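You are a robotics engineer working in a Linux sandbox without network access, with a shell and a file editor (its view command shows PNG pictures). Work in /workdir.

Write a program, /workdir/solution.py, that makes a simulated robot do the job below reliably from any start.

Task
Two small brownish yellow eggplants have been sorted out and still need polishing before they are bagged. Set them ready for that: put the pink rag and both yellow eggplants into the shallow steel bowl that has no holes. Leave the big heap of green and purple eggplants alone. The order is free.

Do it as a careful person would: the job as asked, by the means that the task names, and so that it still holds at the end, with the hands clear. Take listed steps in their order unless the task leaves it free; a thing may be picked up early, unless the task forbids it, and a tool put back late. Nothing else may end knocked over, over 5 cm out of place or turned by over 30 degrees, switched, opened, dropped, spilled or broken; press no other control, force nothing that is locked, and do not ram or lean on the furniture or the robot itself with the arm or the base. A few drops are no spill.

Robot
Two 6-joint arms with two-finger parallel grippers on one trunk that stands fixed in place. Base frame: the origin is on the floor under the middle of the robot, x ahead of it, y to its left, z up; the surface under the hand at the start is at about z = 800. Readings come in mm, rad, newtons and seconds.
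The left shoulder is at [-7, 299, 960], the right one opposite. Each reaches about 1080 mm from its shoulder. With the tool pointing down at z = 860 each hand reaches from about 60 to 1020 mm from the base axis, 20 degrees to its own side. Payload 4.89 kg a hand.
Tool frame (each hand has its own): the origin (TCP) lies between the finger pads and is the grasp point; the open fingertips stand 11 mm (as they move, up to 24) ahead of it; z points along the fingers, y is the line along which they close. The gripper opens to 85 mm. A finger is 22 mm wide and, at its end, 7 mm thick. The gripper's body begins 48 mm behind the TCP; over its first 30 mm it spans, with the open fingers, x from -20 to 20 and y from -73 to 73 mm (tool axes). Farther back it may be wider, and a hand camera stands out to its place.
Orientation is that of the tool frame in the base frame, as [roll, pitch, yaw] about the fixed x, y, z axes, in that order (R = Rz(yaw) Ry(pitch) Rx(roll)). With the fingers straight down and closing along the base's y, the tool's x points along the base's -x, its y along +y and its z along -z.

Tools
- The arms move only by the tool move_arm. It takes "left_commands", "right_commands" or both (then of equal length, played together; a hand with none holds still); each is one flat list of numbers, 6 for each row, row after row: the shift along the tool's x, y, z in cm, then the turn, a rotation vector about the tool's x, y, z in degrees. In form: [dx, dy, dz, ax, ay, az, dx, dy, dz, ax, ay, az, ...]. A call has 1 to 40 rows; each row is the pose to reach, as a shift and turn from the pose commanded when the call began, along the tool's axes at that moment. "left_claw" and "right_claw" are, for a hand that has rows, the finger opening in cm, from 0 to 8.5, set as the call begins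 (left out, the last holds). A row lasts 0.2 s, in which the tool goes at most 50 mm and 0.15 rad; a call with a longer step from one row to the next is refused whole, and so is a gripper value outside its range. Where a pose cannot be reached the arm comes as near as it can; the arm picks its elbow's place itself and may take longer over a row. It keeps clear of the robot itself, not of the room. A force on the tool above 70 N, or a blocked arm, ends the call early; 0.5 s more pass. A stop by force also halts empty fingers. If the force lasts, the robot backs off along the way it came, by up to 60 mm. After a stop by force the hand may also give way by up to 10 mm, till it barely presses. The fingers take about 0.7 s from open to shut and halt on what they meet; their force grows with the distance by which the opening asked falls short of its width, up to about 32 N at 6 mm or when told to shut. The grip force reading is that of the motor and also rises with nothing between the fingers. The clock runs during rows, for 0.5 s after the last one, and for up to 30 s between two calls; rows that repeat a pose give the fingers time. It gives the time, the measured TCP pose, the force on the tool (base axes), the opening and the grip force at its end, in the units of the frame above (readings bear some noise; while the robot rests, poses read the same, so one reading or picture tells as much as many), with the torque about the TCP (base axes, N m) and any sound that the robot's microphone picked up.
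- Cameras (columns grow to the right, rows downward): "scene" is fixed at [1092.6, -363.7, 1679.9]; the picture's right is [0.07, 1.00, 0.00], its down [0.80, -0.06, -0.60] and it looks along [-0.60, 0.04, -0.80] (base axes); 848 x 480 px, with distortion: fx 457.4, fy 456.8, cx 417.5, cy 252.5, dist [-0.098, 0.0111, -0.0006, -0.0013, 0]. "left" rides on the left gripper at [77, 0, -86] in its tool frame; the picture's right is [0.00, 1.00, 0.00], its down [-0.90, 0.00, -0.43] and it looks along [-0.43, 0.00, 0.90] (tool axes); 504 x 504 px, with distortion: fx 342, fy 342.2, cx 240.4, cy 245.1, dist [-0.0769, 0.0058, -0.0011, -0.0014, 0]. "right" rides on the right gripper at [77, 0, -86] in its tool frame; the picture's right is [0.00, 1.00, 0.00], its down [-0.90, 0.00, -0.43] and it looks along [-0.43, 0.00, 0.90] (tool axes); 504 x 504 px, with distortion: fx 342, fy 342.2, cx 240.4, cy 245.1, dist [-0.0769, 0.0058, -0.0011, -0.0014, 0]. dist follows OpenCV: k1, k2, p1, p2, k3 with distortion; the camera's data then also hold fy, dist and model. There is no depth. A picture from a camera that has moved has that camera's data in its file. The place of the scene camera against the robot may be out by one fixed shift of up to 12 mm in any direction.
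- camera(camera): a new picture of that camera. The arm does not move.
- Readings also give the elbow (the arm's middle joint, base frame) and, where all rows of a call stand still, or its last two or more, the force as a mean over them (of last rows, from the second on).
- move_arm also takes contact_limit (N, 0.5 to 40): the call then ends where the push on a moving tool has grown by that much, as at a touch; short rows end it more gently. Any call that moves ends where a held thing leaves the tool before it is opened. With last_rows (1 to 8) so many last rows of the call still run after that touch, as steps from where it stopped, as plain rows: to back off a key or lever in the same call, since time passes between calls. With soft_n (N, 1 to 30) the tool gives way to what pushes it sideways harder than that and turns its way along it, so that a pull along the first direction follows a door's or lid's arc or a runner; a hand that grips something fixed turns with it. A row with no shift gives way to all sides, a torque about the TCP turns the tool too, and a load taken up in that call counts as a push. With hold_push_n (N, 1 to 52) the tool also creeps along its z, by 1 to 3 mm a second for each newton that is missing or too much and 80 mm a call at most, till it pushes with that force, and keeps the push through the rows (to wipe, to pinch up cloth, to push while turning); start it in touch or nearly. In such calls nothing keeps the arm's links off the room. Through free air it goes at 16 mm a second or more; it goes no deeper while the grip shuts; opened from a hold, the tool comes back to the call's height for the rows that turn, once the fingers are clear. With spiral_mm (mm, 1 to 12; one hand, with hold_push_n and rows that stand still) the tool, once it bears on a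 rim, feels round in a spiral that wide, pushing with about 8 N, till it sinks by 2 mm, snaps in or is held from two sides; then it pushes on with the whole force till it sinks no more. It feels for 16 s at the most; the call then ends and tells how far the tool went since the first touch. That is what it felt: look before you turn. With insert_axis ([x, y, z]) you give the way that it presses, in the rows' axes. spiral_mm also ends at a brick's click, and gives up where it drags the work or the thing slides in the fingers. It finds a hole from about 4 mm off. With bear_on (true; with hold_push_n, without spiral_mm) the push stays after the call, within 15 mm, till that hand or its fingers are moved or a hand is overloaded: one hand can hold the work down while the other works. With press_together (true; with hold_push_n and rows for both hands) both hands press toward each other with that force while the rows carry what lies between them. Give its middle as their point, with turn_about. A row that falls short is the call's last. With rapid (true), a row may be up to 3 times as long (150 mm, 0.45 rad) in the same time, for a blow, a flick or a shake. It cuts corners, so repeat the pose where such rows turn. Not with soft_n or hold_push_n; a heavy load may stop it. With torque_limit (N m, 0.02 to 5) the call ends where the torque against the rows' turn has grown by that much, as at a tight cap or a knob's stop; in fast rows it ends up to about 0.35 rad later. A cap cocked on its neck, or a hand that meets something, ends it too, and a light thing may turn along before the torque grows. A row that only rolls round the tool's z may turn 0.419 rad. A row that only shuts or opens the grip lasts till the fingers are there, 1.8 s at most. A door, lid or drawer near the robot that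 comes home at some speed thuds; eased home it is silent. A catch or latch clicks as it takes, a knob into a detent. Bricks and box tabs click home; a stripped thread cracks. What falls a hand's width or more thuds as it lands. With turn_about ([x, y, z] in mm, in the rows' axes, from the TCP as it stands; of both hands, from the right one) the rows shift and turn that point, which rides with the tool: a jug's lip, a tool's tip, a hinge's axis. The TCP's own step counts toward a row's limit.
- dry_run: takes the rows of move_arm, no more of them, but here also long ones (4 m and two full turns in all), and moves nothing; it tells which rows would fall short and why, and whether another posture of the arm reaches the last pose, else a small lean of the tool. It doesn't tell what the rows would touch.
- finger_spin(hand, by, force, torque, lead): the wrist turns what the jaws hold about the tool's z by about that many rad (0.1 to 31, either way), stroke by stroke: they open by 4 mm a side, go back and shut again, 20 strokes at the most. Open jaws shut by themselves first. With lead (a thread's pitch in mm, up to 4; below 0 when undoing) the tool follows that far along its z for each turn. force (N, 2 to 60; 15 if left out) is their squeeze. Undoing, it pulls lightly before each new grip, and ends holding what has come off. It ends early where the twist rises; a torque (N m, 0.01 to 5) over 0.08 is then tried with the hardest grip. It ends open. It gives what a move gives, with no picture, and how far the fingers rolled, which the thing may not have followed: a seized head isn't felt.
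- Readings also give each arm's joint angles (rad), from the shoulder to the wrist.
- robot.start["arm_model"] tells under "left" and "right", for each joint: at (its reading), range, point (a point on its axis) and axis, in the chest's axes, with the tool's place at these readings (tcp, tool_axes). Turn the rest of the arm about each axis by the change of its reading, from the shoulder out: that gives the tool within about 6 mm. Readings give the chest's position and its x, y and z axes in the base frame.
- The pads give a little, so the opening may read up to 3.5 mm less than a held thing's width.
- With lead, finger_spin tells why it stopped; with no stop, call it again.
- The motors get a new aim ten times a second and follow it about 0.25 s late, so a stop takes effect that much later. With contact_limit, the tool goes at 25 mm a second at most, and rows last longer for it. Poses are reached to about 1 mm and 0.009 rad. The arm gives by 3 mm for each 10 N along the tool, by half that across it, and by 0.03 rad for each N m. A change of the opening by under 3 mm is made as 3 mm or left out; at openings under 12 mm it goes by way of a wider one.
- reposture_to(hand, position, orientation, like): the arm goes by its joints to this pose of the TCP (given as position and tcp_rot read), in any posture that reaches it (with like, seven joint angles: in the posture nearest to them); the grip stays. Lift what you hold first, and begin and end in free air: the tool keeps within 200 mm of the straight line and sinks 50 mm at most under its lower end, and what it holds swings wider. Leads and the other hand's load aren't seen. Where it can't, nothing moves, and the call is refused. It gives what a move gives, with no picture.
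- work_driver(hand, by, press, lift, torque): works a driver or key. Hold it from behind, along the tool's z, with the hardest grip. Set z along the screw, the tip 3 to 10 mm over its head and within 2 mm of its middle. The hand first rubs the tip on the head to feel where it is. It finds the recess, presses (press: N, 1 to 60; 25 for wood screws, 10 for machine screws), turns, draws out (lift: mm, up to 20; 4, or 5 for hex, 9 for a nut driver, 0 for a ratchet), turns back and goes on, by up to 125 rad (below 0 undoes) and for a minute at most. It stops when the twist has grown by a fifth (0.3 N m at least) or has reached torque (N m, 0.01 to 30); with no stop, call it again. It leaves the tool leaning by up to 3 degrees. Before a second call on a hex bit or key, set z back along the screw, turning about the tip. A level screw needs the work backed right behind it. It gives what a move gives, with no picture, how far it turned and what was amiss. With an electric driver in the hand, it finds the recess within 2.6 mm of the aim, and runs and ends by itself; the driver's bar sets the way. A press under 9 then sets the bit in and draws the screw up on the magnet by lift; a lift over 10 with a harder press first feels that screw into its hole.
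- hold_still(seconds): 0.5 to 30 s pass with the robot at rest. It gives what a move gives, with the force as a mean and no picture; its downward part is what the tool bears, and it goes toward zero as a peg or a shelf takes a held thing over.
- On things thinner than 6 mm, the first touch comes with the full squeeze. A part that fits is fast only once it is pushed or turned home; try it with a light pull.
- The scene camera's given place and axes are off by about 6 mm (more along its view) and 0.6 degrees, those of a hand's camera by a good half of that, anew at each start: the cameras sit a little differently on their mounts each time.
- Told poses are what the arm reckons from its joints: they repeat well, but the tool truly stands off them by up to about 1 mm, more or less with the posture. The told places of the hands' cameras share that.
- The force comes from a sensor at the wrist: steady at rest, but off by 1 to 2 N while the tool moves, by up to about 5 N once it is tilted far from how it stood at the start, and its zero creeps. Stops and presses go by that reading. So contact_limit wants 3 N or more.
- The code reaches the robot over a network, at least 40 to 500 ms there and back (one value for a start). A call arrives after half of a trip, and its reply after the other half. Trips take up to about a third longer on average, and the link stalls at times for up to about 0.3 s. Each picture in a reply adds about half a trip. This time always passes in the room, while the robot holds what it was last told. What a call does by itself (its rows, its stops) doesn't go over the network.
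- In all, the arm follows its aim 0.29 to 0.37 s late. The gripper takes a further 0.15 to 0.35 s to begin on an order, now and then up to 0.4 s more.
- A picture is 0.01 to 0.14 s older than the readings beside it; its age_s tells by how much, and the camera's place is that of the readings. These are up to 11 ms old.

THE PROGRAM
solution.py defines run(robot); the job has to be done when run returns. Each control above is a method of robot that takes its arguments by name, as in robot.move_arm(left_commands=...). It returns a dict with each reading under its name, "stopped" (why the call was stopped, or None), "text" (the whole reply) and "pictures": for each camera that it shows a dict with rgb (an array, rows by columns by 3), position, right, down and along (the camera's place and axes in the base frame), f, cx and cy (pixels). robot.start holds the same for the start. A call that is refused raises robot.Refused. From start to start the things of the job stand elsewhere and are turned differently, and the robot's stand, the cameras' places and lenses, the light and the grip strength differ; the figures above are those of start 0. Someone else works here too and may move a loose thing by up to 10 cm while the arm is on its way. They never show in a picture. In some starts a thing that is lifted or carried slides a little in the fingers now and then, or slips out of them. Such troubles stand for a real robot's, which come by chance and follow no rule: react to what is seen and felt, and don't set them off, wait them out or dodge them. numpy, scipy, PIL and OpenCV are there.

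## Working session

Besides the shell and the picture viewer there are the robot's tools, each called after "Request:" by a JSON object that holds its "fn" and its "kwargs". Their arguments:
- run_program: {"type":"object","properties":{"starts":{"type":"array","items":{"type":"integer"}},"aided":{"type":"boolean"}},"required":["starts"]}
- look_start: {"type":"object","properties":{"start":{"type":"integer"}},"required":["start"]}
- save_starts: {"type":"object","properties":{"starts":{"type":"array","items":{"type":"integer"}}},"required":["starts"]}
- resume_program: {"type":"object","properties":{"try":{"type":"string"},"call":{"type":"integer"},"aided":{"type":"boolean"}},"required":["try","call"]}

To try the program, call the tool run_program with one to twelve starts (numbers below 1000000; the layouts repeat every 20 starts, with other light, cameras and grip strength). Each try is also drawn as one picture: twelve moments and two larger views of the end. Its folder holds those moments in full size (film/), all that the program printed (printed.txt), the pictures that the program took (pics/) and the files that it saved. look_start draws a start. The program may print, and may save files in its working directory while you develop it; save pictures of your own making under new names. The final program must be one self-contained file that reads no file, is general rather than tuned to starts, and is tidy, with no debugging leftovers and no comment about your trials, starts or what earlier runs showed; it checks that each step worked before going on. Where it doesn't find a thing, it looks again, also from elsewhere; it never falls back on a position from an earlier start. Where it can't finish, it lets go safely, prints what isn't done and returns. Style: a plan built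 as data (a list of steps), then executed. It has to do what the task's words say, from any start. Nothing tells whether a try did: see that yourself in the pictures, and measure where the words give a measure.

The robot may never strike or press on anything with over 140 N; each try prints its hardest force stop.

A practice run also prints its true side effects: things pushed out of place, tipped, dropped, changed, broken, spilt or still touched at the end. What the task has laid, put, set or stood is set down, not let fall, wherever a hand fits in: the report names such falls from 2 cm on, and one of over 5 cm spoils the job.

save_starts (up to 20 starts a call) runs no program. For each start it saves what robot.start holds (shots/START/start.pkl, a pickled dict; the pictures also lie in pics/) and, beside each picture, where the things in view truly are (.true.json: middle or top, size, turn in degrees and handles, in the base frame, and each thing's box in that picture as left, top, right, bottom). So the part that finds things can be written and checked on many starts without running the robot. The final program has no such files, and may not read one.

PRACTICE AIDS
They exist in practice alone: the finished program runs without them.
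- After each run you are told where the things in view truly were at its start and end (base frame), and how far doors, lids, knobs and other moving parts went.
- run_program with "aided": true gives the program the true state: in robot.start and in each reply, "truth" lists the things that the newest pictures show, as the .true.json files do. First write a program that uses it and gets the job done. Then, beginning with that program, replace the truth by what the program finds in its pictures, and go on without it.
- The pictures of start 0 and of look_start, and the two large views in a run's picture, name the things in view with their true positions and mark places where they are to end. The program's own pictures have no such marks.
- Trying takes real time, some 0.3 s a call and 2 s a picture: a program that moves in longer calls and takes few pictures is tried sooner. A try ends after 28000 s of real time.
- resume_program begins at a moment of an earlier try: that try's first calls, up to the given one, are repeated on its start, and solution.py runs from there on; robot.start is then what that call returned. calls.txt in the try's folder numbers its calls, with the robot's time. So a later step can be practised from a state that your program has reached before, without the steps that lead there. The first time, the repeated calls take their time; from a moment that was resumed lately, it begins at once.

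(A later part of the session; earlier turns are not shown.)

View /workdir/v/m0.png

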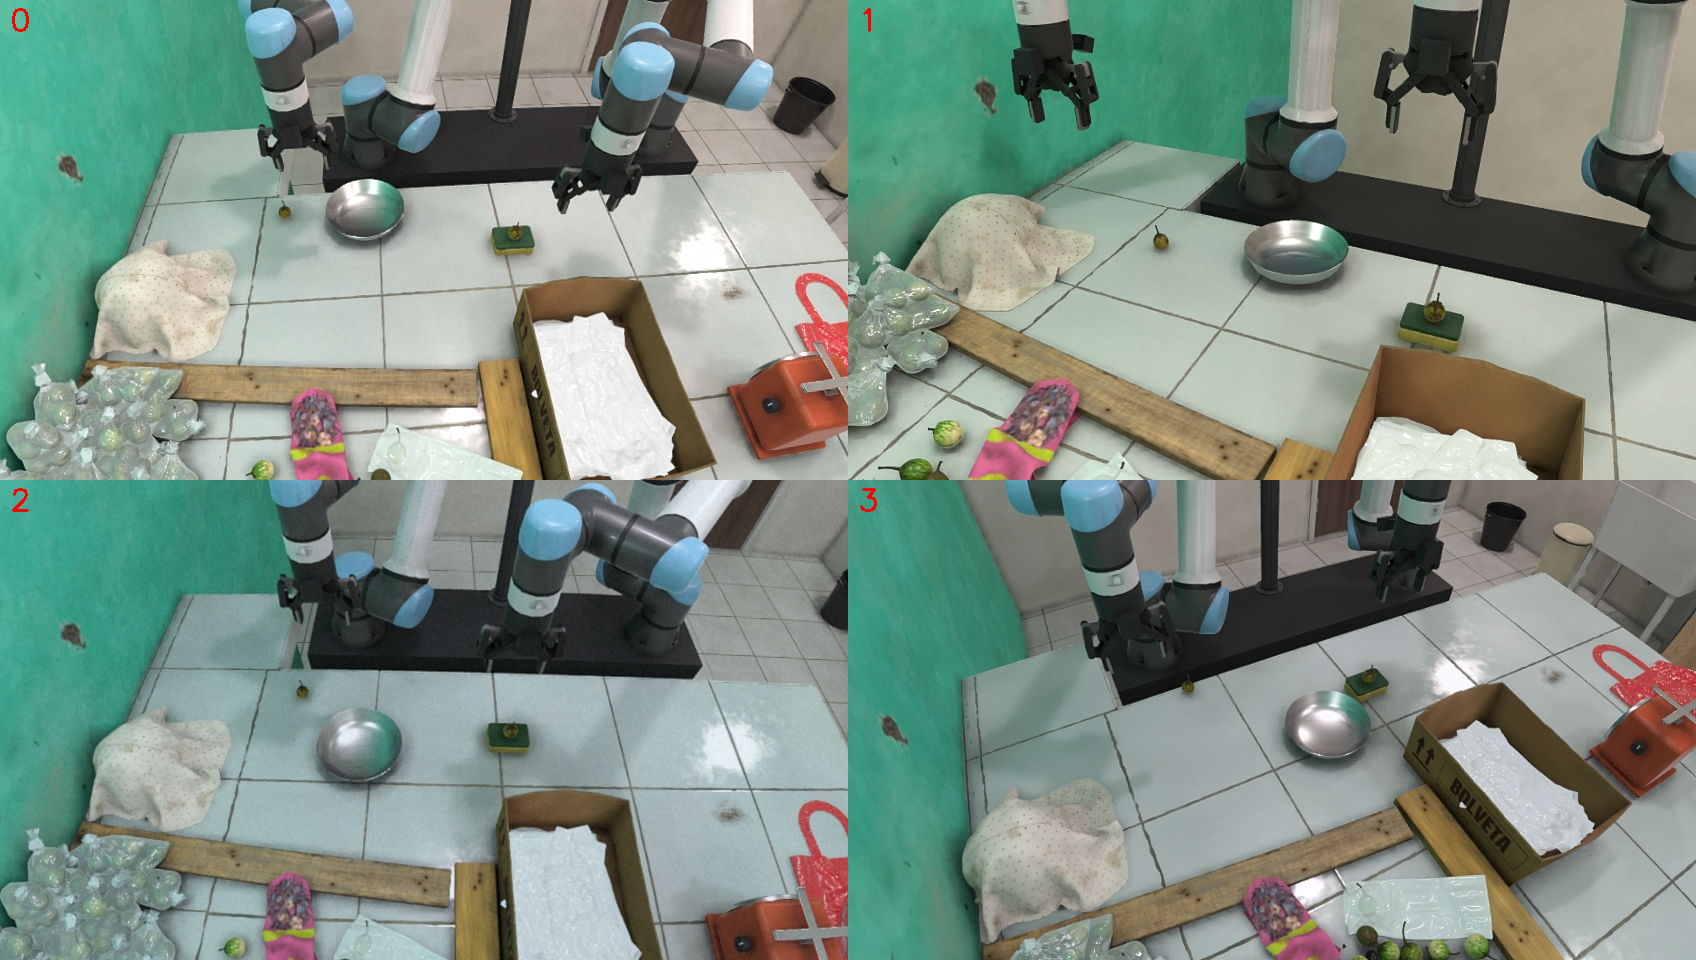

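View /workdir/v/m1.png

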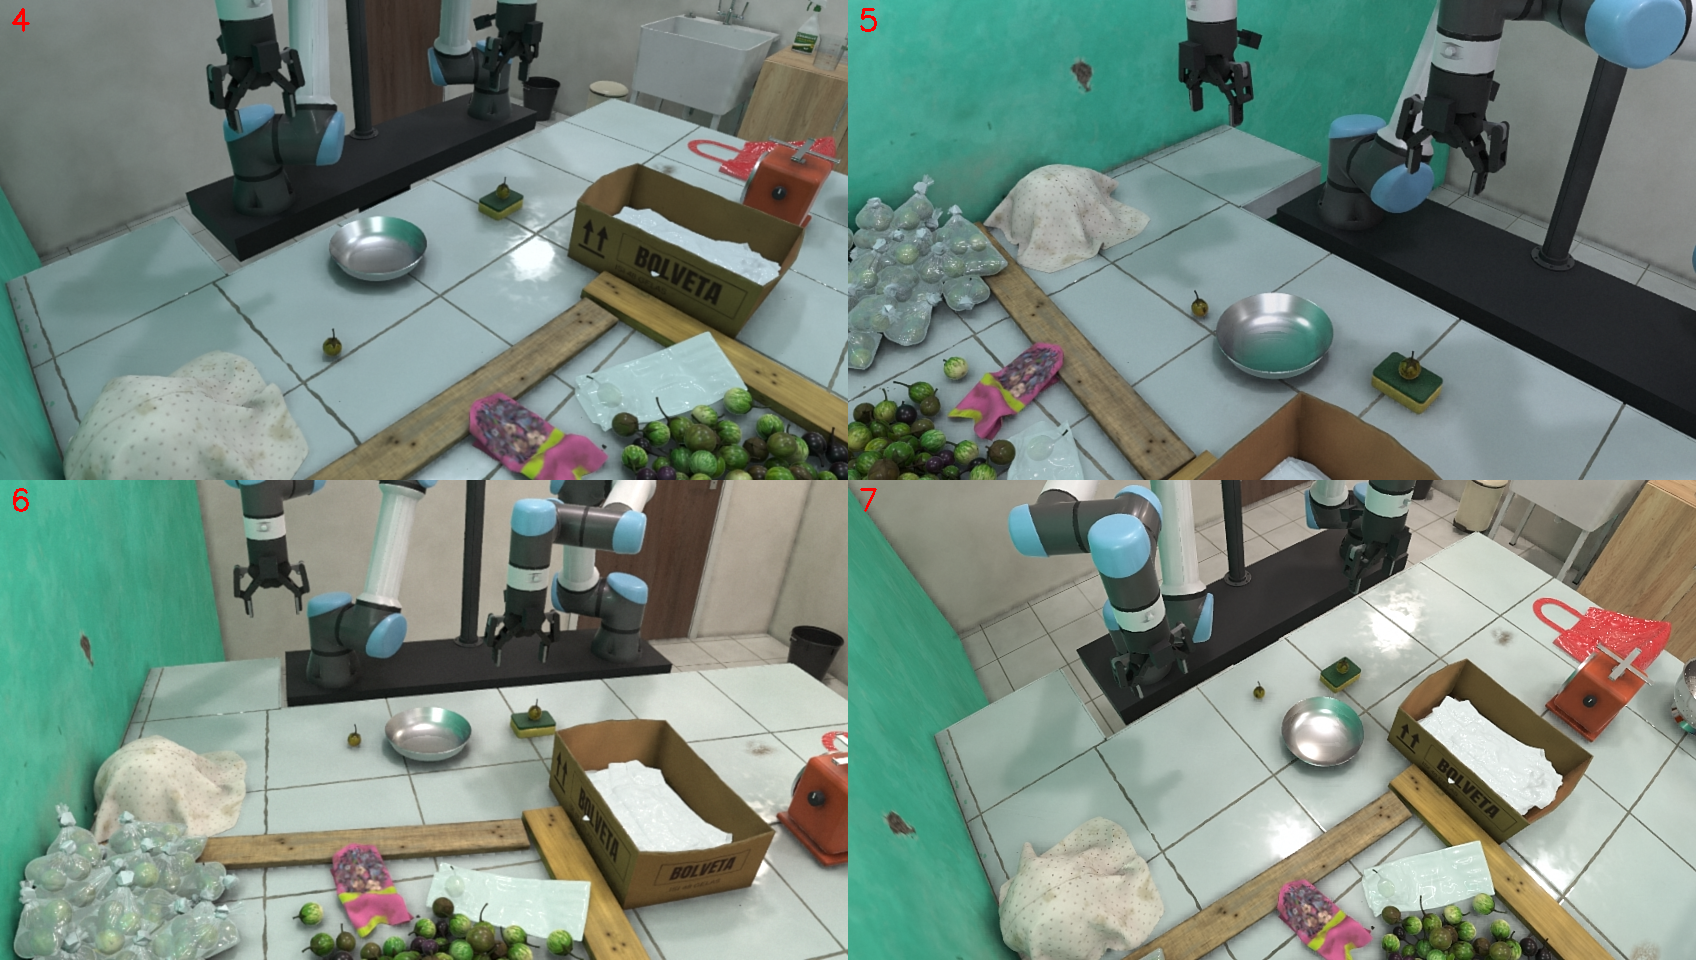

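View /workdir/v/m2.png

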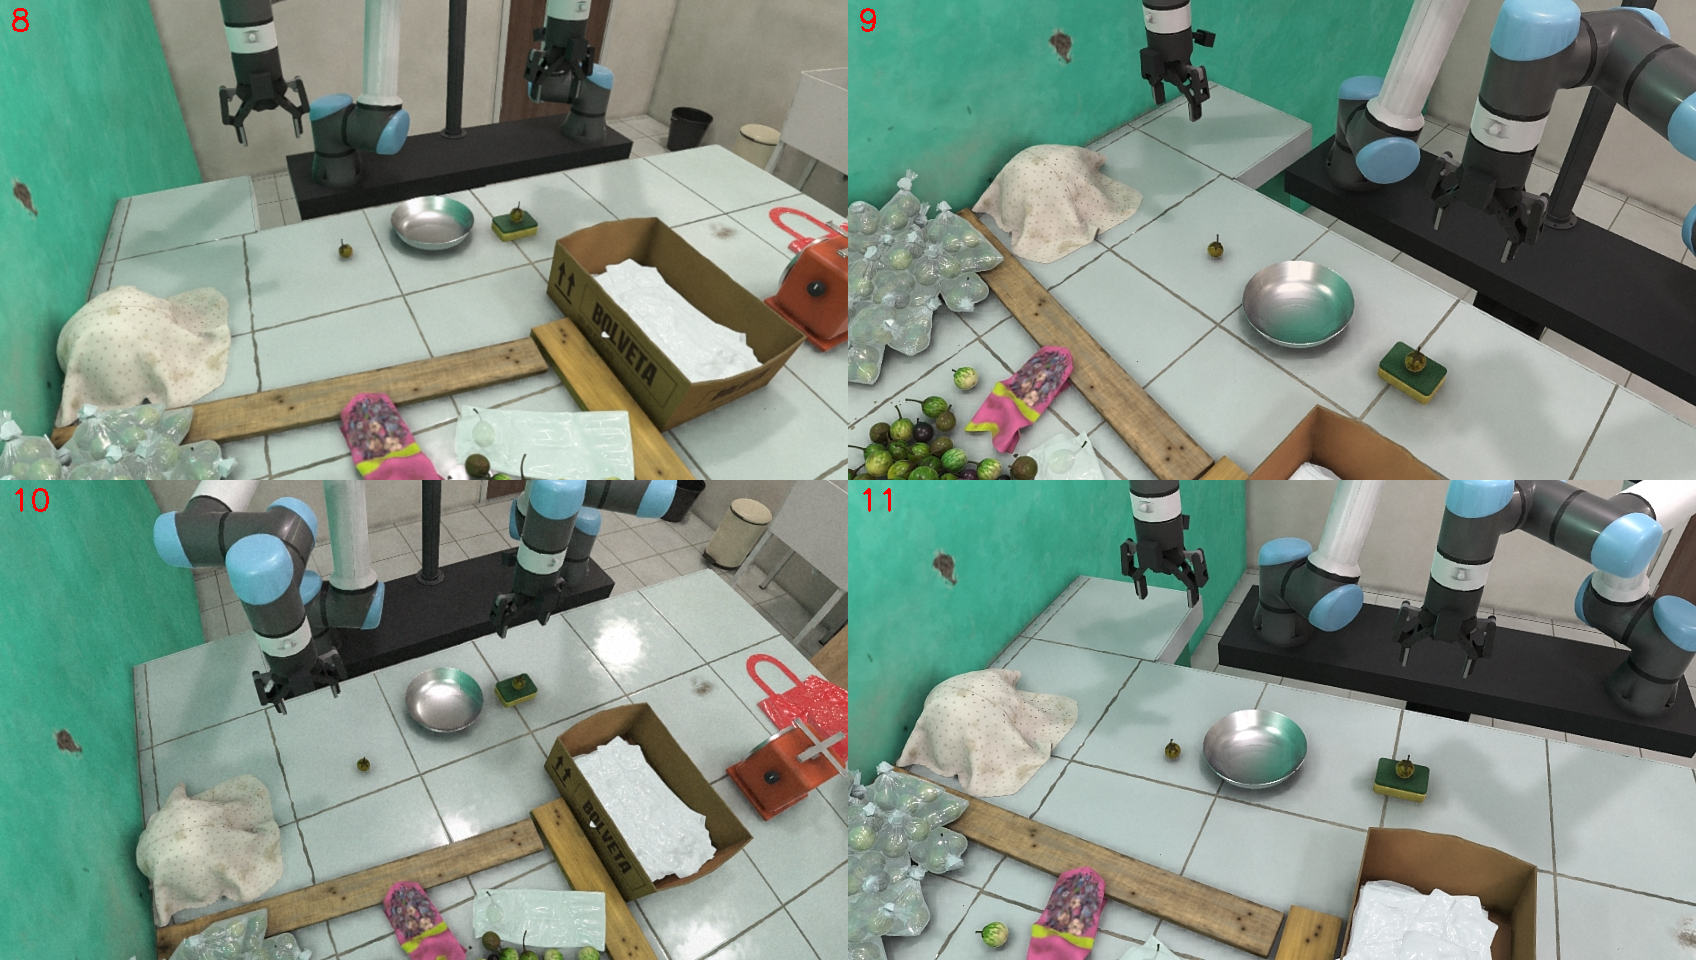

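View /workdir/v/m3.png

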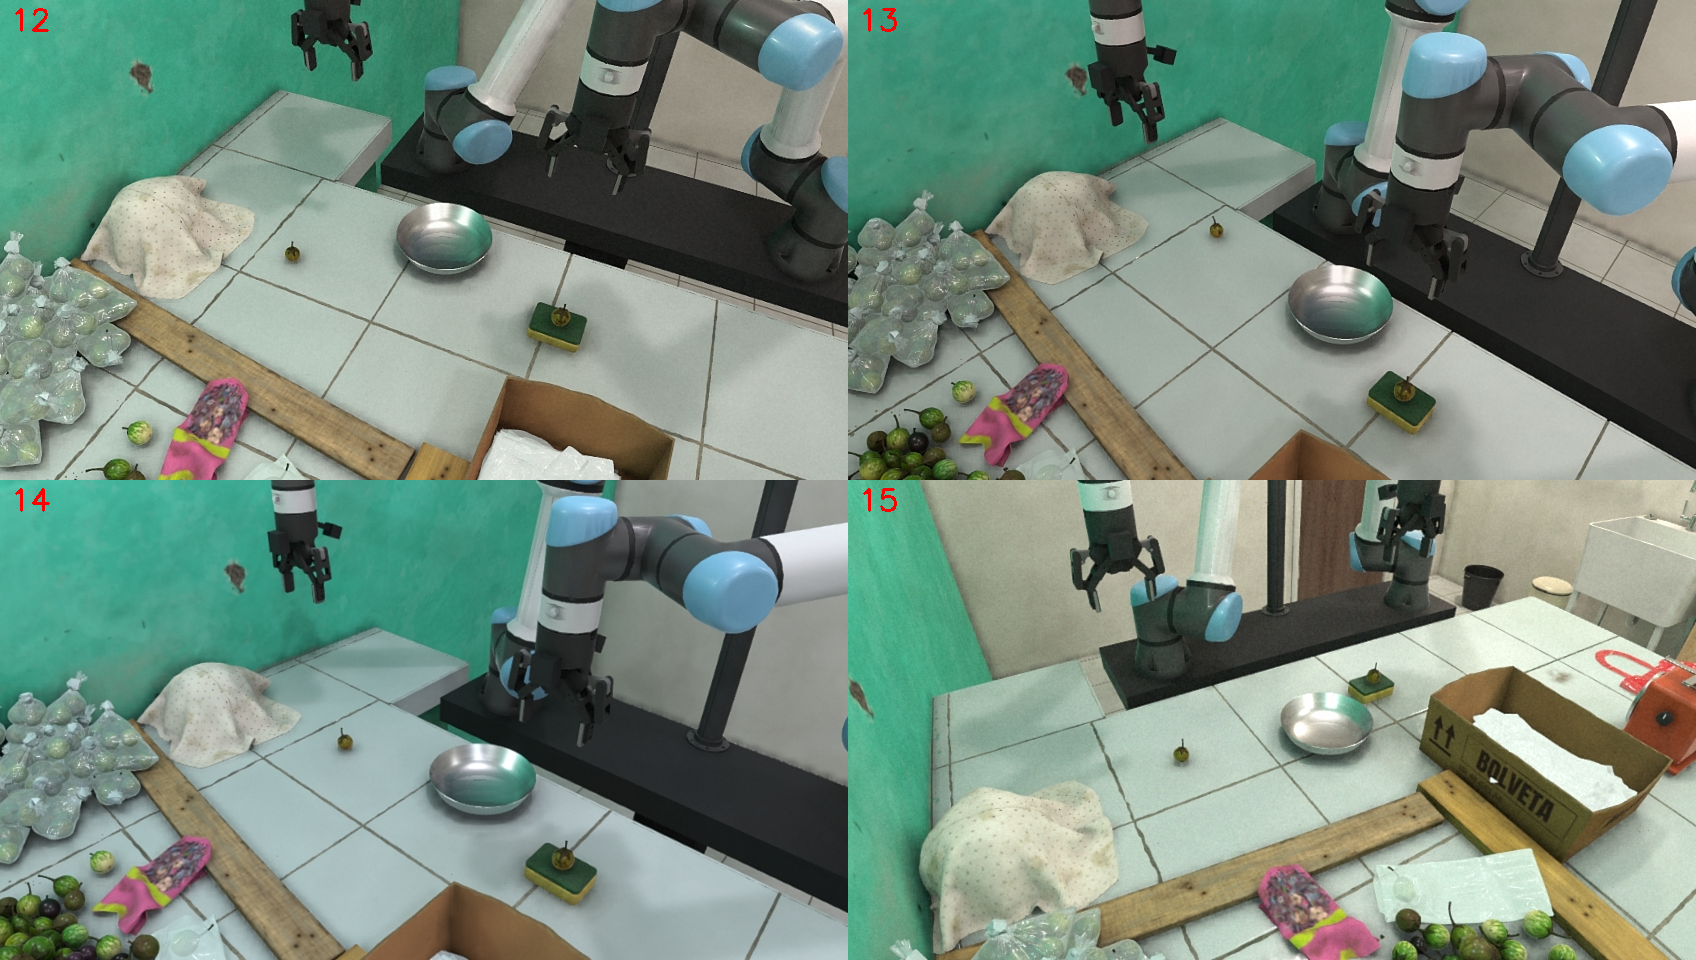

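View /workdir/v/m4.png

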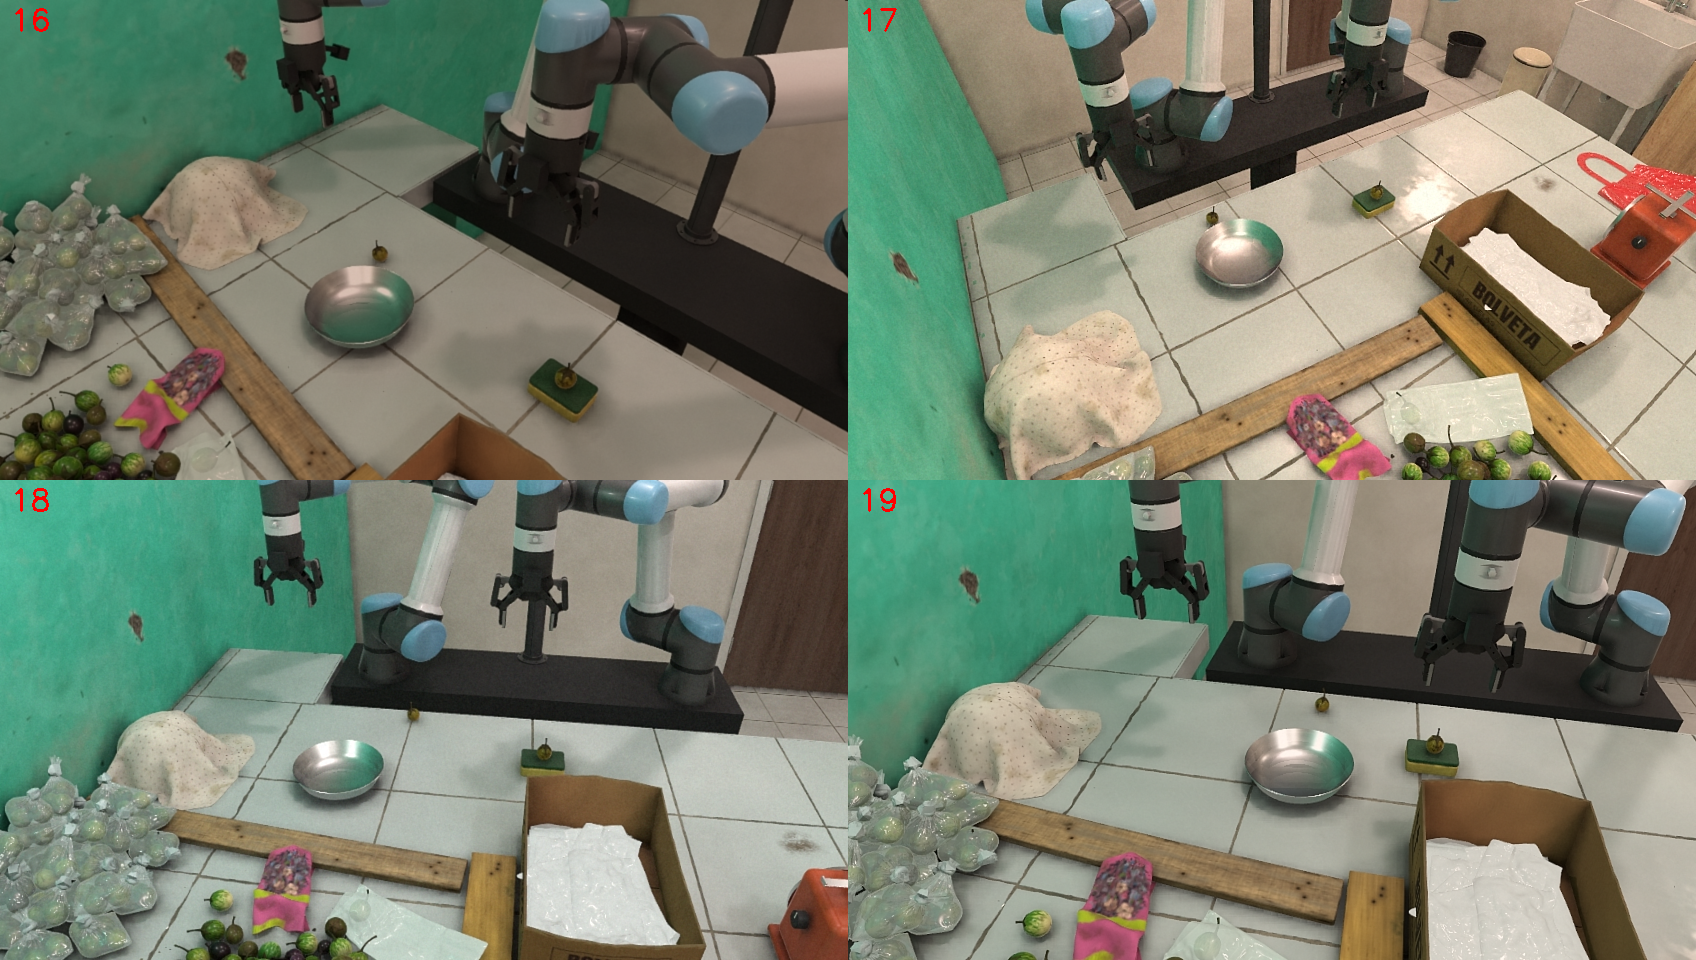

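```bash
cd /workdir; python - <<'E'
import pickle,json,numpy as np
names=set()
for i in range(20):
    s=pickle.load(open(f'shots/{i}/start.pkl','rb'))
    T={}
    for c in ['scene','left','right']:
        for t in json.load(open(f'shots/{i}/pics/000_{c}.true.json'))['things']:
            T[(t['name'],tuple(t['centre']))]=t; names.add(t['name'])
    p=s['pictures']['scene']
    print(i,'cam',p['position'].round(),p['f'],'L',s['left_position'],'R',s['right_position'],np.round(s['right_tcp_rot'],2), s['chest position'])
    print('    ',' | '.join(f"{t['name'][:7]} {[int(x) for x in t['centre']]} {[int(x) for x in t.get('size',[])]} {t.get('tilt','')}" for t in T.values() if t['name'] not in('clear bag','welded bag block','cardboard box','weathered board')))
print(names)
E
```

```text
0 cam [1093. -364. 1680.] 457.4 L [560.7, -10.9, 1076.2] R [392.3, -535.5, 1062.1] [-3.14  0.    3.14] [-0.1, -0.1, 960.1]
     pink ra [865, -529, 809] []  | scale b [316, -432, 822] [196, 191, 43] 0 | eggplan [432, -78, 859] [33, 33, 57] 4 | eggplan [291, -638, 827] [32, 31, 56] 14 | sponge [430, -80, 816] [] 
1 cam [1222.   72. 1435.] 594.8 L [472.9, -24.2, 1160.7] R [523.5, -584.7, 1113.3] [-3.14  0.   -3.14] [0.1, -0.1, 960.0]
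     pink ra [865, -429, 809] []  | scale b [324, -256, 822] [196, 191, 43] 0 | eggplan [432, 22, 859] [33, 33, 57] 4 | eggplan [374, -527, 827] [32, 31, 56] 14 | sponge [430, 20, 816] []  | dotted  [531, -803, 837] []  | knotted [761, -784, 896] [138, 75, 78] 2 | knotted [751, -773, 838] [148, 90, 44] 1 | knotted [812, -694, 822] [108, 79, 44] 0 | knotted [835, -773, 879] [130, 92, 84] 6
2 cam [1025. -240. 1747.] 465.6 L [468.8, -70.6, 1116.4] R [365.4, -425.1, 1125.0] [-3.14  0.    3.14] [-0.2, -0.0, 959.9]
     pink ra [865, -479, 809] []  | scale b [469, -376, 822] [196, 191, 43] 0 | eggplan [432, -28, 859] [33, 33, 57] 4 | eggplan [304, -537, 827] [32, 31, 56] 14 | sponge [430, -30, 816] [] 
3 cam [1052. -562. 1627.] 453.2 L [474.2, 9.3, 1126.4] R [417.6, -506.8, 1103.0] [-3.14  0.   -3.14] [-0.1, -0.0, 959.8]
     pink ra [865, -429, 809] []  | scale b [510, -143, 822] [196, 191, 43] 0 | eggplan [432, 22, 859] [33, 33, 57] 4 | eggplan [241, -385, 827] [32, 31, 56] 14 | sponge [430, 20, 816] []  | dotted  [531, -803, 837] [] 
4 cam [1086. -851. 1426.] 497.5 L [472.4, -37.2, 1107.3] R [380.2, -529.1, 1136.7] [-3.14  0.   -3.14] [-0.1, -0.1, 960.1]
     pink ra [915, -479, 809] []  | scale b [437, -364, 822] [196, 191, 43] 0 | eggplan [482, -28, 859] [33, 33, 57] 4 | eggplan [584, -579, 827] [32, 31, 56] 14 | sponge [480, -30, 816] [] 
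5 cam [1075.  272. 1545.] 622.5 L [384.0, -55.2, 1155.0] R [440.2, -436.8, 1152.5] [-3.14  0.   -3.14] [0.2, -0.1, 960.0]
     pink ra [865, -479, 809] []  | scale b [504, -245, 822] [196, 191, 43] 0 | eggplan [432, -28, 859] [33, 33, 57] 4 | eggplan [532, -404, 827] [32, 31, 56] 14 | sponge [430, -30, 816] [] 
6 cam [1599. -490. 1595.] 622.5 L [554.8, -78.7, 1058.7] R [389.5, -545.1, 1128.7] [-3.14  0.   -3.14] [-0.0, -0.2, 960.0]
     pink ra [865, -429, 809] []  | scale b [446, -237, 822] [196, 191, 43] 0 | eggplan [432, 22, 859] [33, 33, 57] 4 | eggplan [418, -400, 827] [32, 31, 56] 14 | sponge [430, 20, 816] []  | dotted  [531, -802, 837] [] 
7 cam [ 906. -647. 1701.] 436.4 L [471.5, -49.6, 1162.8] R [391.0, -487.9, 1101.4] [3.14 0.   3.14] [0.1, 0.0, 960.0]
     pink ra [865, -479, 809] []  | scale b [543, -197, 822] [196, 191, 43] 0 | eggplan [432, -28, 859] [33, 33, 57] 4 | eggplan [344, -235, 827] [32, 31, 56] 14 | sponge [430, -30, 816] [] 
8 cam [1264. -608. 1463.] 467.4 L [473.6, -22.3, 1130.5] R [452.6, -589.0, 1119.7] [-3.14  0.    3.14] [0.1, -0.2, 960.0]
     pink ra [915, -529, 809] []  | scale b [419, -267, 822] [196, 191, 43] 0 | eggplan [482, -78, 859] [33, 33, 57] 4 | eggplan [438, -484, 827] [32, 31, 56] 14 | sponge [480, -80, 816] []  | dotted  [581, -903, 837] [] 
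9 cam [1067.  164. 1642.] 615.4 L [474.2, -2.5, 1127.3] R [440.5, -581.4, 1078.1] [-3.14  0.   -3.14] [0.0, 0.1, 960.0]
     pink ra [915, -479, 809] []  | scale b [493, -256, 822] [196, 191, 43] 0 | eggplan [482, -28, 859] [33, 33, 57] 4 | eggplan [474, -472, 827] [32, 31, 56] 14 | sponge [480, -30, 816] []  | dotted  [581, -853, 837] [] 
10 cam [ 951. -473. 1724.] 433.6 L [471.4, -51.7, 1117.3] R [481.5, -480.3, 1116.0] [ 3.14 -0.   -3.14] [-0.2, 0.1, 960.1]
     pink ra [865, -429, 809] []  | scale b [397, -171, 822] [196, 191, 43] 0 | eggplan [432, 22, 859] [33, 33, 57] 4 | eggplan [485, -415, 827] [32, 31, 56] 14 | sponge [430, 20, 816] []  | dotted  [531, -802, 837] [] 
11 cam [1224. -135. 1629.] 582.3 L [468.6, -74.0, 1082.4] R [429.4, -534.3, 1094.7] [-3.14  0.    3.14] [-0.1, -0.0, 960.1]
     pink ra [915, -529, 809] []  | scale b [495, -358, 822] [196, 191, 43] 0 | eggplan [482, -78, 859] [33, 33, 57] 4 | eggplan [534, -513, 827] [32, 31, 56] 14 | sponge [480, -80, 816] [] 
12 cam [1142.  -17. 1641.] 560.4 L [470.6, -56.4, 1148.4] R [361.0, -529.4, 1154.8] [-3.14  0.    3.14] [-0.0, 0.1, 960.2]
     pink ra [915, -479, 809] []  | scale b [368, -300, 822] [196, 191, 43] 0 | eggplan [482, -28, 859] [33, 33, 57] 4 | eggplan [527, -566, 827] [32, 31, 56] 14 | sponge [480, -30, 816] [] 
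13 cam [ 992.  192. 1612.] 589.4 L [471.9, -54.0, 1114.6] R [508.7, -554.8, 1154.3] [3.14 0.   3.14] [0.1, 0.3, 960.0]
     pink ra [865, -479, 809] []  | scale b [330, -233, 822] [196, 191, 43] 0 | eggplan [432, -28, 859] [33, 33, 57] 4 | eggplan [318, -582, 827] [32, 31, 56] 14 | sponge [430, -30, 816] []  | dotted  [531, -853, 837] [] 
14 cam [1095.  244. 1484.] 585.1 L [466.5, -86.4, 1056.5] R [460.9, -644.1, 1116.4] [-3.14  0.    3.14] [-0.1, 0.1, 960.2]
     pink ra [915, -479, 809] []  | scale b [384, -258, 822] [196, 191, 43] 0 | eggplan [482, -28, 859] [33, 33, 57] 4 | eggplan [465, -554, 827] [32, 31, 56] 14 | sponge [480, -30, 816] []  | dotted  [581, -852, 837] [] 
15 cam [1149. -714. 1451.] 483.0 L [473.3, -30.1, 1150.0] R [370.1, -558.4, 1127.6] [-3.14  0.   -3.14] [0.1, -0.2, 959.9]
     pink ra [865, -479, 809] []  | scale b [508, -215, 822] [196, 191, 43] 0 | eggplan [432, -28, 859] [33, 33, 57] 4 | eggplan [442, -515, 827] [32, 31, 56] 14 | sponge [430, -30, 816] []  | dotted  [531, -853, 837] [] 
16 cam [1058.  255. 1602.] 605.3 L [469.0, -71.1, 1098.9] R [441.7, -615.7, 1061.3] [-3.14  0.   -3.14] [0.2, 0.0, 960.0]
     pink ra [915, -429, 809] []  | scale b [585, -343, 822] [196, 191, 43] 0 | eggplan [482, 22, 859] [33, 33, 57] 4 | eggplan [450, -438, 827] [32, 31, 56] 14 | sponge [480, 20, 816] []  | dotted  [581, -802, 837] []  | knotted [812, -784, 896] [138, 75, 78] 2 | knotted [801, -773, 838] [148, 90, 44] 1
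17 cam [1113. -716. 1586.] 447.3 L [465.1, -93.4, 1075.1] R [391.9, -587.9, 1055.7] [-3.14  0.    3.14] [0.1, 0.1, 959.9]
     pink ra [965, -479, 809] []  | scale b [521, -418, 822] [196, 191, 43] 0 | eggplan [532, -28, 859] [33, 33, 57] 4 | eggplan [377, -413, 827] [32, 31, 56] 14 | sponge [530, -30, 816] []  | dotted  [631, -852, 837] [] 
18 cam [1621.  -71. 1615.] 622.5 L [472.6, -40.4, 1144.5] R [396.9, -548.8, 1137.0] [-3.14  0.   -3.14] [0.1, -0.1, 959.9]
     pink ra [915, -429, 809] []  | scale b [582, -416, 822] [196, 191, 43] 0 | eggplan [482, 22, 859] [33, 33, 57] 4 | eggplan [312, -299, 827] [32, 31, 56] 14 | sponge [480, 20, 816] []  | dotted  [581, -802, 837] [] 
19 cam [1283. -175. 1469.] 552.8 L [559.0, -35.0, 1061.7] R [460.5, -514.7, 1078.7] [-3.14  0.    3.14] [0.1, 0.2, 960.1]
     pink ra [865, -479, 809] []  | scale b [517, -271, 822] [196, 191, 43] 0 | eggplan [432, -28, 859] [33, 33, 57] 4 | eggplan [288, -253, 827] [32, 31, 56] 14 | sponge [430, -30, 816] []  | dotted  [531, -853, 837] [] 
{'pink rag', 'knotted bag', 'cardboard box', 'dotted cloth', 'clear bag', 'scale bowl', 'sponge', 'weathered board', 'eggplant', 'welded bag block'}
```

```bash
cd /workdir; cat > solution.py <<'E'
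import numpy as np, time
from scipy.spatial.transform import Rotation as Rot

def down(yaw=0.0, lean=0.0):
    return Rot.from_euler('z', yaw).as_matrix() @ Rot.from_euler('y', -lean).as_matrix() @ np.diag([-1.,1,-1])

class A:
    def __init__(s, robot):
        s.r=robot; s.last=robot.start
    def pose(s,h):
        return np.array(s.last[h+'_position']), Rot.from_euler('xyz', s.last[h+'_tcp_rot']).as_matrix()
    def rows(s,h,wps,step=45,astep=0.13):
        p0,R0=s.pose(h); p,R=p0,R0; out=[]
        for q,Q in wps:
            q=np.array(q,float); rv=Rot.from_matrix(R.T@Q).as_rotvec()
            n=max(1,int(np.ceil(max(np.linalg.norm(q-p)/step,np.linalg.norm(rv)/astep))))
            for k in range(1,n+1):
                pp=p+(q-p)*k/n; RR=R@Rot.from_rotvec(rv*k/n).as_matrix()
                out+=list(R0.T@(pp-p0)/10)+list(np.degrees(Rot.from_matrix(R0.T@RR).as_rotvec()))
            p,R=q,Q
        return [float(x) for x in out]
    def go(s,h,wps,claw=None,step=45,**k):
        a={h+'_commands':s.rows(h,wps,step)}
        if claw is not None: a[h+'_claw']=claw/10
        s.last=s.r.move_arm(**a,**k)
        L=s.last
        print(h,'->',np.round(wps[-1][0]),L['time'],L[h+'_position'],'F',L[h+'_ft_force'],'w',L[h+'_gripper_width'],L[h+'_grasp_force'],L['stopped'],list(L.get('pictures',{})))
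        return L

def run(robot):
    a=A(robot); T=robot.start['truth']
    egg=sorted([t for t in T if t['name']=='eggplant'],key=lambda t:t['centre'][2])
    egg=[egg[0],egg[-1]]
    bowl=np.array([t for t in T if t['name']=='scale bowl'][0]['centre'])
    rag=np.array([t for t in T if t['name']=='pink rag'][0]['centre'])
    L=a.go('left',[([430,380,1180],down())])
    print(L['text']); print(L.keys())
    D=down()
    a.go('right',[([rag[0]-60,rag[1],1050],D)])
    robot.camera(camera='right')
    a.go('right',[([rag[0],rag[1],920],D)],claw=60)
    robot.camera(camera='right')
    a.go('right',[([rag[0],rag[1],850],D)])
    L=a.go('right',[([rag[0],rag[1],805],D)],contact_limit=5)
    print(L['text'])
    p,_=a.pose('right')
    L=a.go('right',[(p,D)]*8,claw=0,hold_push_n=5)
    print(L['text'])
    a.go('right',[([rag[0],rag[1],880],D)],step=20)
    robot.camera(camera='scene')
    a.go('right',[([rag[0],rag[1],980],D)],step=20)
    robot.camera(camera='scene');robot.camera(camera='right')
    a.go('right',[([bowl[0],bowl[1],980],D)],step=30)
    L=robot.camera(camera='scene');robot.camera(camera='right')
    print([t for t in L['truth'] if t['name']=='pink rag'])
    a.go('right',[([bowl[0],bowl[1],845],D)],step=15)
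    robot.camera(camera='scene')
    a.go('right',[([bowl[0],bowl[1],845],D)]*4,claw=50)
    a.go('right',[([bowl[0],bowl[1],980],D)],step=30)
    L=robot.camera(camera='scene');robot.camera(camera='right')
    print([t for t in L['truth'] if t['name']=='pink rag'])
    for e,dx in zip(egg,(-40,40)):
        c=np.array(e['centre']); c[2]-=11
        a.go('right',[([c[0],c[1],1000],D)],claw=70)
        robot.camera(camera='right')
        a.go('right',[([c[0],c[1],c[2]+80],D)])
        robot.camera(camera='right')
        a.go('right',[([c[0],c[1],c[2]+11],D)],step=20)
        robot.camera(camera='right')
        a.go('right',[([c[0],c[1],c[2]+11],D)]*6,claw=24)
        robot.camera(camera='right')
        a.go('right',[([c[0],c[1],900],D),([bowl[0]+dx,bowl[1],900],D)],step=30)
        robot.camera(camera='right')
        a.go('right',[([bowl[0]+dx,bowl[1],820],D)],contact_limit=3)
        p,_=a.pose('right')
        a.go('right',[(p,D)]*4,claw=45)
        a.go('right',[([p[0],p[1],980],D)],step=30)
        robot.camera(camera='right')
    robot.camera(camera='scene')
E
```

```text
(no output)
```

Request:
{"fn": "run_program", "kwargs": {"starts": [0], "aided": true}}

```text
start 0: the program ran to its end; ended at 67 s after 51 calls; force stops 0; side effects: none; picture: runs/002_start0/film.png
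truly, at the start (base frame, mm): pink rag middle [865.0, -529.0, 809.0], its own corners [[798.0, -494.0, 801.0], [803.0, -587.0, 801.0], [948.0, -554.0, 801.0], [936.0, -461.0, 801.0]], 46% lying open; scale bowl middle [316.0, -432.0, 822.0], turned 89.0 degrees; eggplant middle [432.0, -78.0, 859.0], turned -90.0 degrees; eggplant middle [291.0, -638.0, 827.0], turned 76.0 degrees; sponge middle [430.0, -80.0, 816.0]; clear bag middle [810.0, 0.0, 860.0], its own corners [[705.0, 92.0, 854.0], [668.0, -6.0, 858.0], [919.0, -89.0, 864.0], [948.0, 17.0, 861.0]], 95% lying open; clear bag middle [808.0, 39.0, 854.0], its own corners [[663.0, 60.0, 856.0], [692.0, -49.0, 857.0], [951.0, 18.0, 854.0], [922.0, 122.0, 838.0]], 99% lying open; cardboard box middle [816.0, 3.0, 868.0], turned -90.0 degrees; welded bag block middle [825.0, -16.0, 842.0], turned -89.0 degrees; clear bag middle [851.0, -49.0, 858.0], its own corners [[720.0, 14.0, 856.0], [714.0, -97.0, 856.0], [976.0, -105.0, 876.0], [984.0, -9.0, 858.0]], 97% lying open; welded bag block middle [821.0, -18.0, 818.0], turned -90.0 degrees; clear bag middle [878.0, 13.0, 872.0], its own corners [[757.0, 66.0, 862.0], [751.0, -43.0, 860.0], [995.0, -27.0, 871.0], [991.0, 73.0, 867.0]], 87% lying open; clear bag middle [870.0, 2.0, 857.0], its own corners [[740.0, -63.0, 861.0], [825.0, -132.0, 862.0], [993.0, 66.0, 868.0], [913.0, 122.0, 859.0]], 96% lying open; clear bag middle [889.0, -8.0, 864.0], its own corners [[749.0, -11.0, 865.0], [792.0, -110.0, 865.0], [999.0, 1.0, 893.0], [981.0, 93.0, 860.0]], 89% lying open; weathered board middle [748.0, -627.0, 808.0], turned -95.0 degrees
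truly, at the end (base frame, mm): pink rag middle [311.0, -429.0, 813.0], its own corners [[251.0, -421.0, 805.0], [278.0, -458.0, 805.0], [367.0, -385.0, 810.0], [328.0, -398.0, 808.0]], 31% lying open; scale bowl middle [316.0, -432.0, 822.0], turned 89.0 degrees; eggplant middle [367.0, -442.0, 832.0], turned -102.0 degrees; eggplant middle [278.0, -441.0, 834.0], turned 77.0 degrees; sponge middle [430.0, -80.0, 816.0]
3.0, 915.0], [393.0, -397.0, 914.0], [225.0, -413.0, 956.0], [252.0, -457.0, 928.0]], 'top_z': 981.0, 'own_corners': [[268.0, -429.0, 912.0], [285.0, -436.0, 892.0], [356.0, -408.0, 897.0], [340.0, -402.0, 894.0]], 'lies_open': 0.24}]
right -> [ 316. -432.  845.] 25.1 [316.0, -431.8, 846.3] F [0.0, 0.2, 0.8] w 2.9 31.6 None []
right -> [ 316. -432.  845.] 26.9 [316.1, -431.9, 845.1] F [0.0, 0.3, 0.5] w 49.9 0.0 None []
right -> [ 316. -432.  980.] 28.6 [316.2, -432.0, 979.8] F [-0.1, -0.1, 0.2] w 49.9 0.0 None []
[{'name': 'pink rag', 'centre': [311.0, -427.0, 818.0], 'corners': [[388.0, -418.0, 818.0], [338.0, -372.0, 806.0], [225.0, -434.0, 842.0], [245.0, -460.0, 815.0]], 'top_z': 849.0, 'own_corners': [[251.0, -421.0, 805.0], [278.0, -458.0, 805.0], [352.0, -401.0, 805.0], [332.0, -401.0, 807.0]], 'lies_open': 0.27}]
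right -> [ 291. -638. 1000.] 30.7 [290.6, -637.8, 999.4] F [0.8, 0.7, 0.3] w 69.9 0.1 None []
right -> [ 291. -638.  896.] 32.3 [290.2, -637.7, 896.1] F [-0.5, -0.3, 1.2] w 69.9 0.0 None []
right -> [ 291. -638.  827.] 34.2 [291.1, -638.3, 827.7] F [0.5, 0.7, 1.4] w 69.9 0.1 None []
right -> [ 291. -638.  827.] 36.3 [291.5, -638.7, 826.7] F [0.0, 0.8, 0.9] w 28.9 18.4 None []
right -> [ 276. -432.  900.] 39.4 [276.4, -431.0, 899.1] F [0.2, -0.7, 1.3] w 28.9 19.1 None []
right -> [ 276. -432.  820.] 42.2 [276.6, -431.7, 856.7] F [-0.3, -0.5, 1.3] w 28.9 18.6 None []
right -> [ 277. -432.  857.] 43.7 [276.6, -431.7, 856.7] F [-0.1, -0.5, 1.3] w 45.2 0.0 None []
right -> [ 277. -432.  980.] 45.5 [276.4, -432.1, 980.1] F [-0.1, 0.2, 1.0] w 45.2 0.2 None []
right -> [ 432.  -78. 1000.] 49.0 [433.6, -79.8, 1000.1] F [0.1, 0.2, 1.9] w 70.5 0.1 None []
right -> [432. -78. 928.] 51.2 [431.5, -77.2, 928.5] F [-0.2, 0.1, 0.3] w 70.5 0.0 None []
right -> [432. -78. 859.] 53.0 [431.7, -77.9, 858.3] F [-0.1, 0.0, 1.7] w 70.5 0.0 None []
right -> [432. -78. 859.] 55.8 [432.2, -78.1, 859.2] F [0.7, 0.0, 1.6] w 29.9 19.4 None []
right -> [ 356. -432.  900.] 59.7 [355.8, -432.0, 899.3] F [0.1, 0.3, 0.9] w 29.9 19.7 None []
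right -> [ 356. -432.  820.] 63.6 [356.4, -431.8, 832.5] F [0.4, -0.5, 3.4] w 29.9 19.3 stopped in row 2 (right hand): the force on the tool changed by as much as was asked; the commanded pose now lies on the row's line, as far along as the tool got []
right -> [ 356. -432.  832.] 65.2 [356.3, -431.8, 832.6] F [0.0, -0.2, 0.9] w 45.2 0.0 None []
right -> [ 356. -432.  980.] 66.9 [356.4, -431.5, 980.0] F [0.0, 0.2, 0.4] w 45.5 0.1 None []
```

```bash
cd /workdir; ls -R runs/002_start0 | tr '\n' ' '; head -c 5000 runs/002_start0/printed.txt; head -20 runs/002_start0/calls.txt
```

```text
runs/002_start0: calls.txt film film.png pics printed.txt solution.py  runs/002_start0/film: 00_0s.png 01_5s.png 02_15s.png 03_17s.png 04_22s.png 05_29s.png 06_34s.png 07_45s.png 08_51s.png 09_60s.png 10_67s.png 11_67s.png  runs/002_start0/pics: 000_left.json 000_left.png 000_right.json 000_right.png 000_scene.json 000_scene.png 004_right.json 004_right.png 006_right.json 006_right.png 012_scene.json 012_scene.png 014_scene.json 014_scene.png 015_right.json 015_right.png 017_scene.json 017_scene.png 018_right.json 018_right.png 020_scene.json 020_scene.png 023_scene.json 023_scene.png 024_right.json 024_right.png 026_right.json 026_right.png 028_right.json 028_right.png 031_right.json 031_right.png 033_right.json 033_right.png 036_right.json 036_right.png 041_right.json 041_right.png 043_right.json 043_right.png 046_right.json 046_right.png 048_right.json 048_right.png 050_right.json 050_right.png 053_right.json 053_right.png 058_right.json 058_right.png 059_scene.json 059_scene.png left -> [ 430  380 1180] 2.7 [429.3, 379.8, 1179.8] F [-0.2, -0.2, 0.5] w 85.3 0.1 None []
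time: 2.7
left_position: [429.3, 379.8, 1179.8]
left_tcp_rot: [-3.138, 0.002, -3.142]
left_ft_force: [-0.2, -0.2, 0.5]
left_torque: [0.03, -0.03, 0.02]
left_gripper_width: 85.3
left_grasp_force: 0.1
left_joint angles: [-0.264, -0.34, 0.0, 1.754, 1.415, 1.566, -0.264]
left_elbow: [-75.0, 376.1, 1360.9]
right_position: [392.3, -535.3, 1062.0]
right_tcp_rot: [-3.14, 0.002, 3.141]
right_ft_force: [-0.7, 0.4, 0.4]
right_torque: [-0.06, -0.1, 0.0]
right_gripper_width: 85.3
right_grasp_force: 0.1
right_joint angles: [-0.724, -0.396, 0.0, 2.091, 1.696, 1.571, -0.724]
right_elbow: [-58.0, -306.0, 1351.9]
left joints allow a turn about the tool's z of: [2.793, -3.316]
chest position: [-0.1, -0.1, 960.1]
chest axes: [[1.0, 0.0001, 0.0], [-0.0001, 1.0, 0.0], [0.0, 0.0, 1.0]]
dict_keys(['stopped', 'text', 'time', 'left_position', 'left_tcp_rot', 'left_ft_force', 'left_torque', 'left_gripper_width', 'left_grasp_force', 'left_joint angles', 'left_elbow', 'right_position', 'right_tcp_rot', 'right_ft_force', 'right_torque', 'right_gripper_width', 'right_grasp_force', 'right_joint angles', 'right_elbow', "left joints allow a turn about the tool's z of", 'chest position', 'chest axes', 'truth', 'pictures'])
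right -> [ 805. -529. 1050.] 5.5 [804.7, -528.0, 1050.3] F [-0.4, -0.2, 1.9] w 85.3 0.0 None []
right -> [ 865. -529.  920.] 7.2 [865.9, -529.3, 919.6] F [-0.3, 0.1, 0.4] w 60.3 0.0 None []
right -> [ 865. -529.  850.] 8.6 [864.3, -529.3, 849.7] F [0.5, 0.5, 0.6] w 60.3 0.0 None []
right -> [ 865. -529.  805.] 10.8 [865.6, -528.5, 822.2] F [-0.3, 0.3, 2.0] w 60.3 0.6 stopped in row 1 (right hand): the force on the tool changed by as much as was asked; the commanded pose now lies on the row's line, as far along as the tool got []
time: 10.8
left_position: [429.8, 380.3, 1180.0]
left_tcp_rot: [3.142, 0.0, 3.142]
left_ft_force: [-0.3, -0.1, 0.3]
left_torque: [0.01, -0.05, 0.01]
left_gripper_width: 85.3
left_grasp_force: 0.0
left_joint angles: [-0.262, -0.337, 0.0, 1.751, 1.415, 1.571, -0.262]
left_elbow: [-73.8, 377.0, 1361.0]
right_position: [865.6, -528.5, 822.2]
right_tcp_rot: [-3.14, 0.002, -3.141]
right_ft_force: [-0.3, 0.3, 2.0]
right_torque: [-0.02, -0.04, 0.01]
right_gripper_width: 60.3
right_grasp_force: 0.6
right_joint angles: [-0.3, 0.925, 0.0, 1.042, 1.97, 1.571, -0.3]
right_elbow: [386.1, -514.1, 1216.1]
right joints allow a turn about the tool's z of: [3.316, -2.618]
chest position: [-0.1, -0.1, 960.1]
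chest axes: [[1.0, 0.0, 0.0], [0.0, 1.0, 0.0], [0.0, 0.0, 1.0]]
stopped in row 1 (right hand): the force on the tool changed by as much as was asked; the commanded pose now lies on the row's line, as far along as the tool got
right -> [ 866. -528.  822.] 13.1 [865.3, -528.7, 827.5] F [1.3, 0.0, 5.1] w 3.9 4.1 None []
time: 13.1
left_position: [429.7, 380.5, 1180.0]
left_tcp_rot: [3.142, 0.0, 3.142]
left_ft_force: [0.1, -0.4, 0.2]
left_mean force: [0.04, -0.01, 0.25]
left_torque: [0.07, 0.02, 0.0]
left_gripper_width: 85.3
left_grasp_force: 0.1
left_joint angles: [-0.262, -0.337, 0.0, 1.751, 1.415, 1.571, -0.262]
left_elbow: [-73.8, 377.0, 1361.0]
right_position: [865.3, -528.7, 827.5]
right_tcp_rot: [3.138, 0.003, -3.141]
right_ft_force: [1.3, 0.0, 5.1]
right_mean force: [0.36, 0.07, 7.62]
right_torque: [0.02, 0.06, -0.01]
right_gripper_width: 3.9
right_grasp_force: 4.1
right_joint angles: [-0.3, 0.92, 0.0, 1.04, 1.963, 1.567, -0.302]
right_elbow: [385.0, -514.0, 1217.9]
right joints allow a turn about the tool's z of: [3.316, -2.618]
chest position: [-0.2, -0.0, 960.1]
chest axes: [[1.0, 0.0, 0.0001], [0.0, 1.0, -0.0001], [-0.0001, 0.0001, 1.0]]
right -> [ 865. -529.  880.] 15.1 [864.9, -529.4, 877.3] F [0.6, -0.3, 0.3] w 2.9 31.3 None []
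right -> [ 865. -529.  980.] 17.3 [865.3, -528.3, 980.3] F [0.3, 0.1, 0.7] w 2.9 31.8 None []
right -> [ 316. -432.  980.] 22.2 [316.4, -430.9, 977.0] F [0.8, -0.6, 1.2] w 2.9 32.3 None []
[{'name': 'pink rag', 'centre': [312.0, -424.0, 942.0], 'corners': [[398.0, -403.0, 915.0], [393.0, -397.0, 914.0], [225.0, -413.0, 956.0], [252.0, -457.0, 928.0]], 'top_z': 981.0, 'own_corners': [[268.0, -429.0, 912.0], [285.0, -436.0, 892.0], [356.0, -408.0, 897.0], [340.0, -402.0, 894.0]], 'lies_open': 0.24}]
right -> [ 316. -432.  845.] 25.1 [316.0, -431.8, 846.3] F [0.0, 0.2, 0.8] w 2.9 31.6 None []
right -> [ 316. -432.  845.] 26.9 [316.1, -431.9, 845.1] F [0.0, 0.3, 0.5] w 49.9 0.0 None []
right -> [ 316. -432.  980.] 28.6 [316.2, -432.0, 979.8] F [-0.1, -0.1, 0.2] w 49.9 0.0 None []
[{'name': 'pink rag', 'centre': [311.0, -427.0, 818.0], 'corners': [[388.0, -418.0, 818.0], [338.0, -372.0, 806.0], [225.0, -434.0, 842.0], [245.0, -460.0, 815.0]], 'top_z': 849.0, 'own_corners': [[251.0, -421.0, 805.0], [278.0, -458.0, 805.0], [352.0, -401.0, 805.0], [332.0, -401.0, 807.0]], 'lies_open': 0.27}]
right -> [ 291. -638. 1000.] 30.7 [290.6, -637.8, 999.4] F [0.8, 0.7, 0.3] w 69.9 0.1 None []
right -> [ 2911 2.7 s move_arm
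2 5.5 s move_arm
3 5.6 s camera
4 7.2 s move_arm
5 7.3 s camera
6 8.6 s move_arm
7 10.8 s move_arm
8 13.1 s move_arm
9 15.1 s move_arm
10 15.2 s camera
11 17.3 s move_arm
12 17.4 s camera
13 17.6 s camera
14 22.2 s move_arm
15 22.3 s camera
16 22.5 s camera
17 25.1 s move_arm
18 25.2 s camera
19 26.9 s move_arm
20 28.6 s move_arm
```

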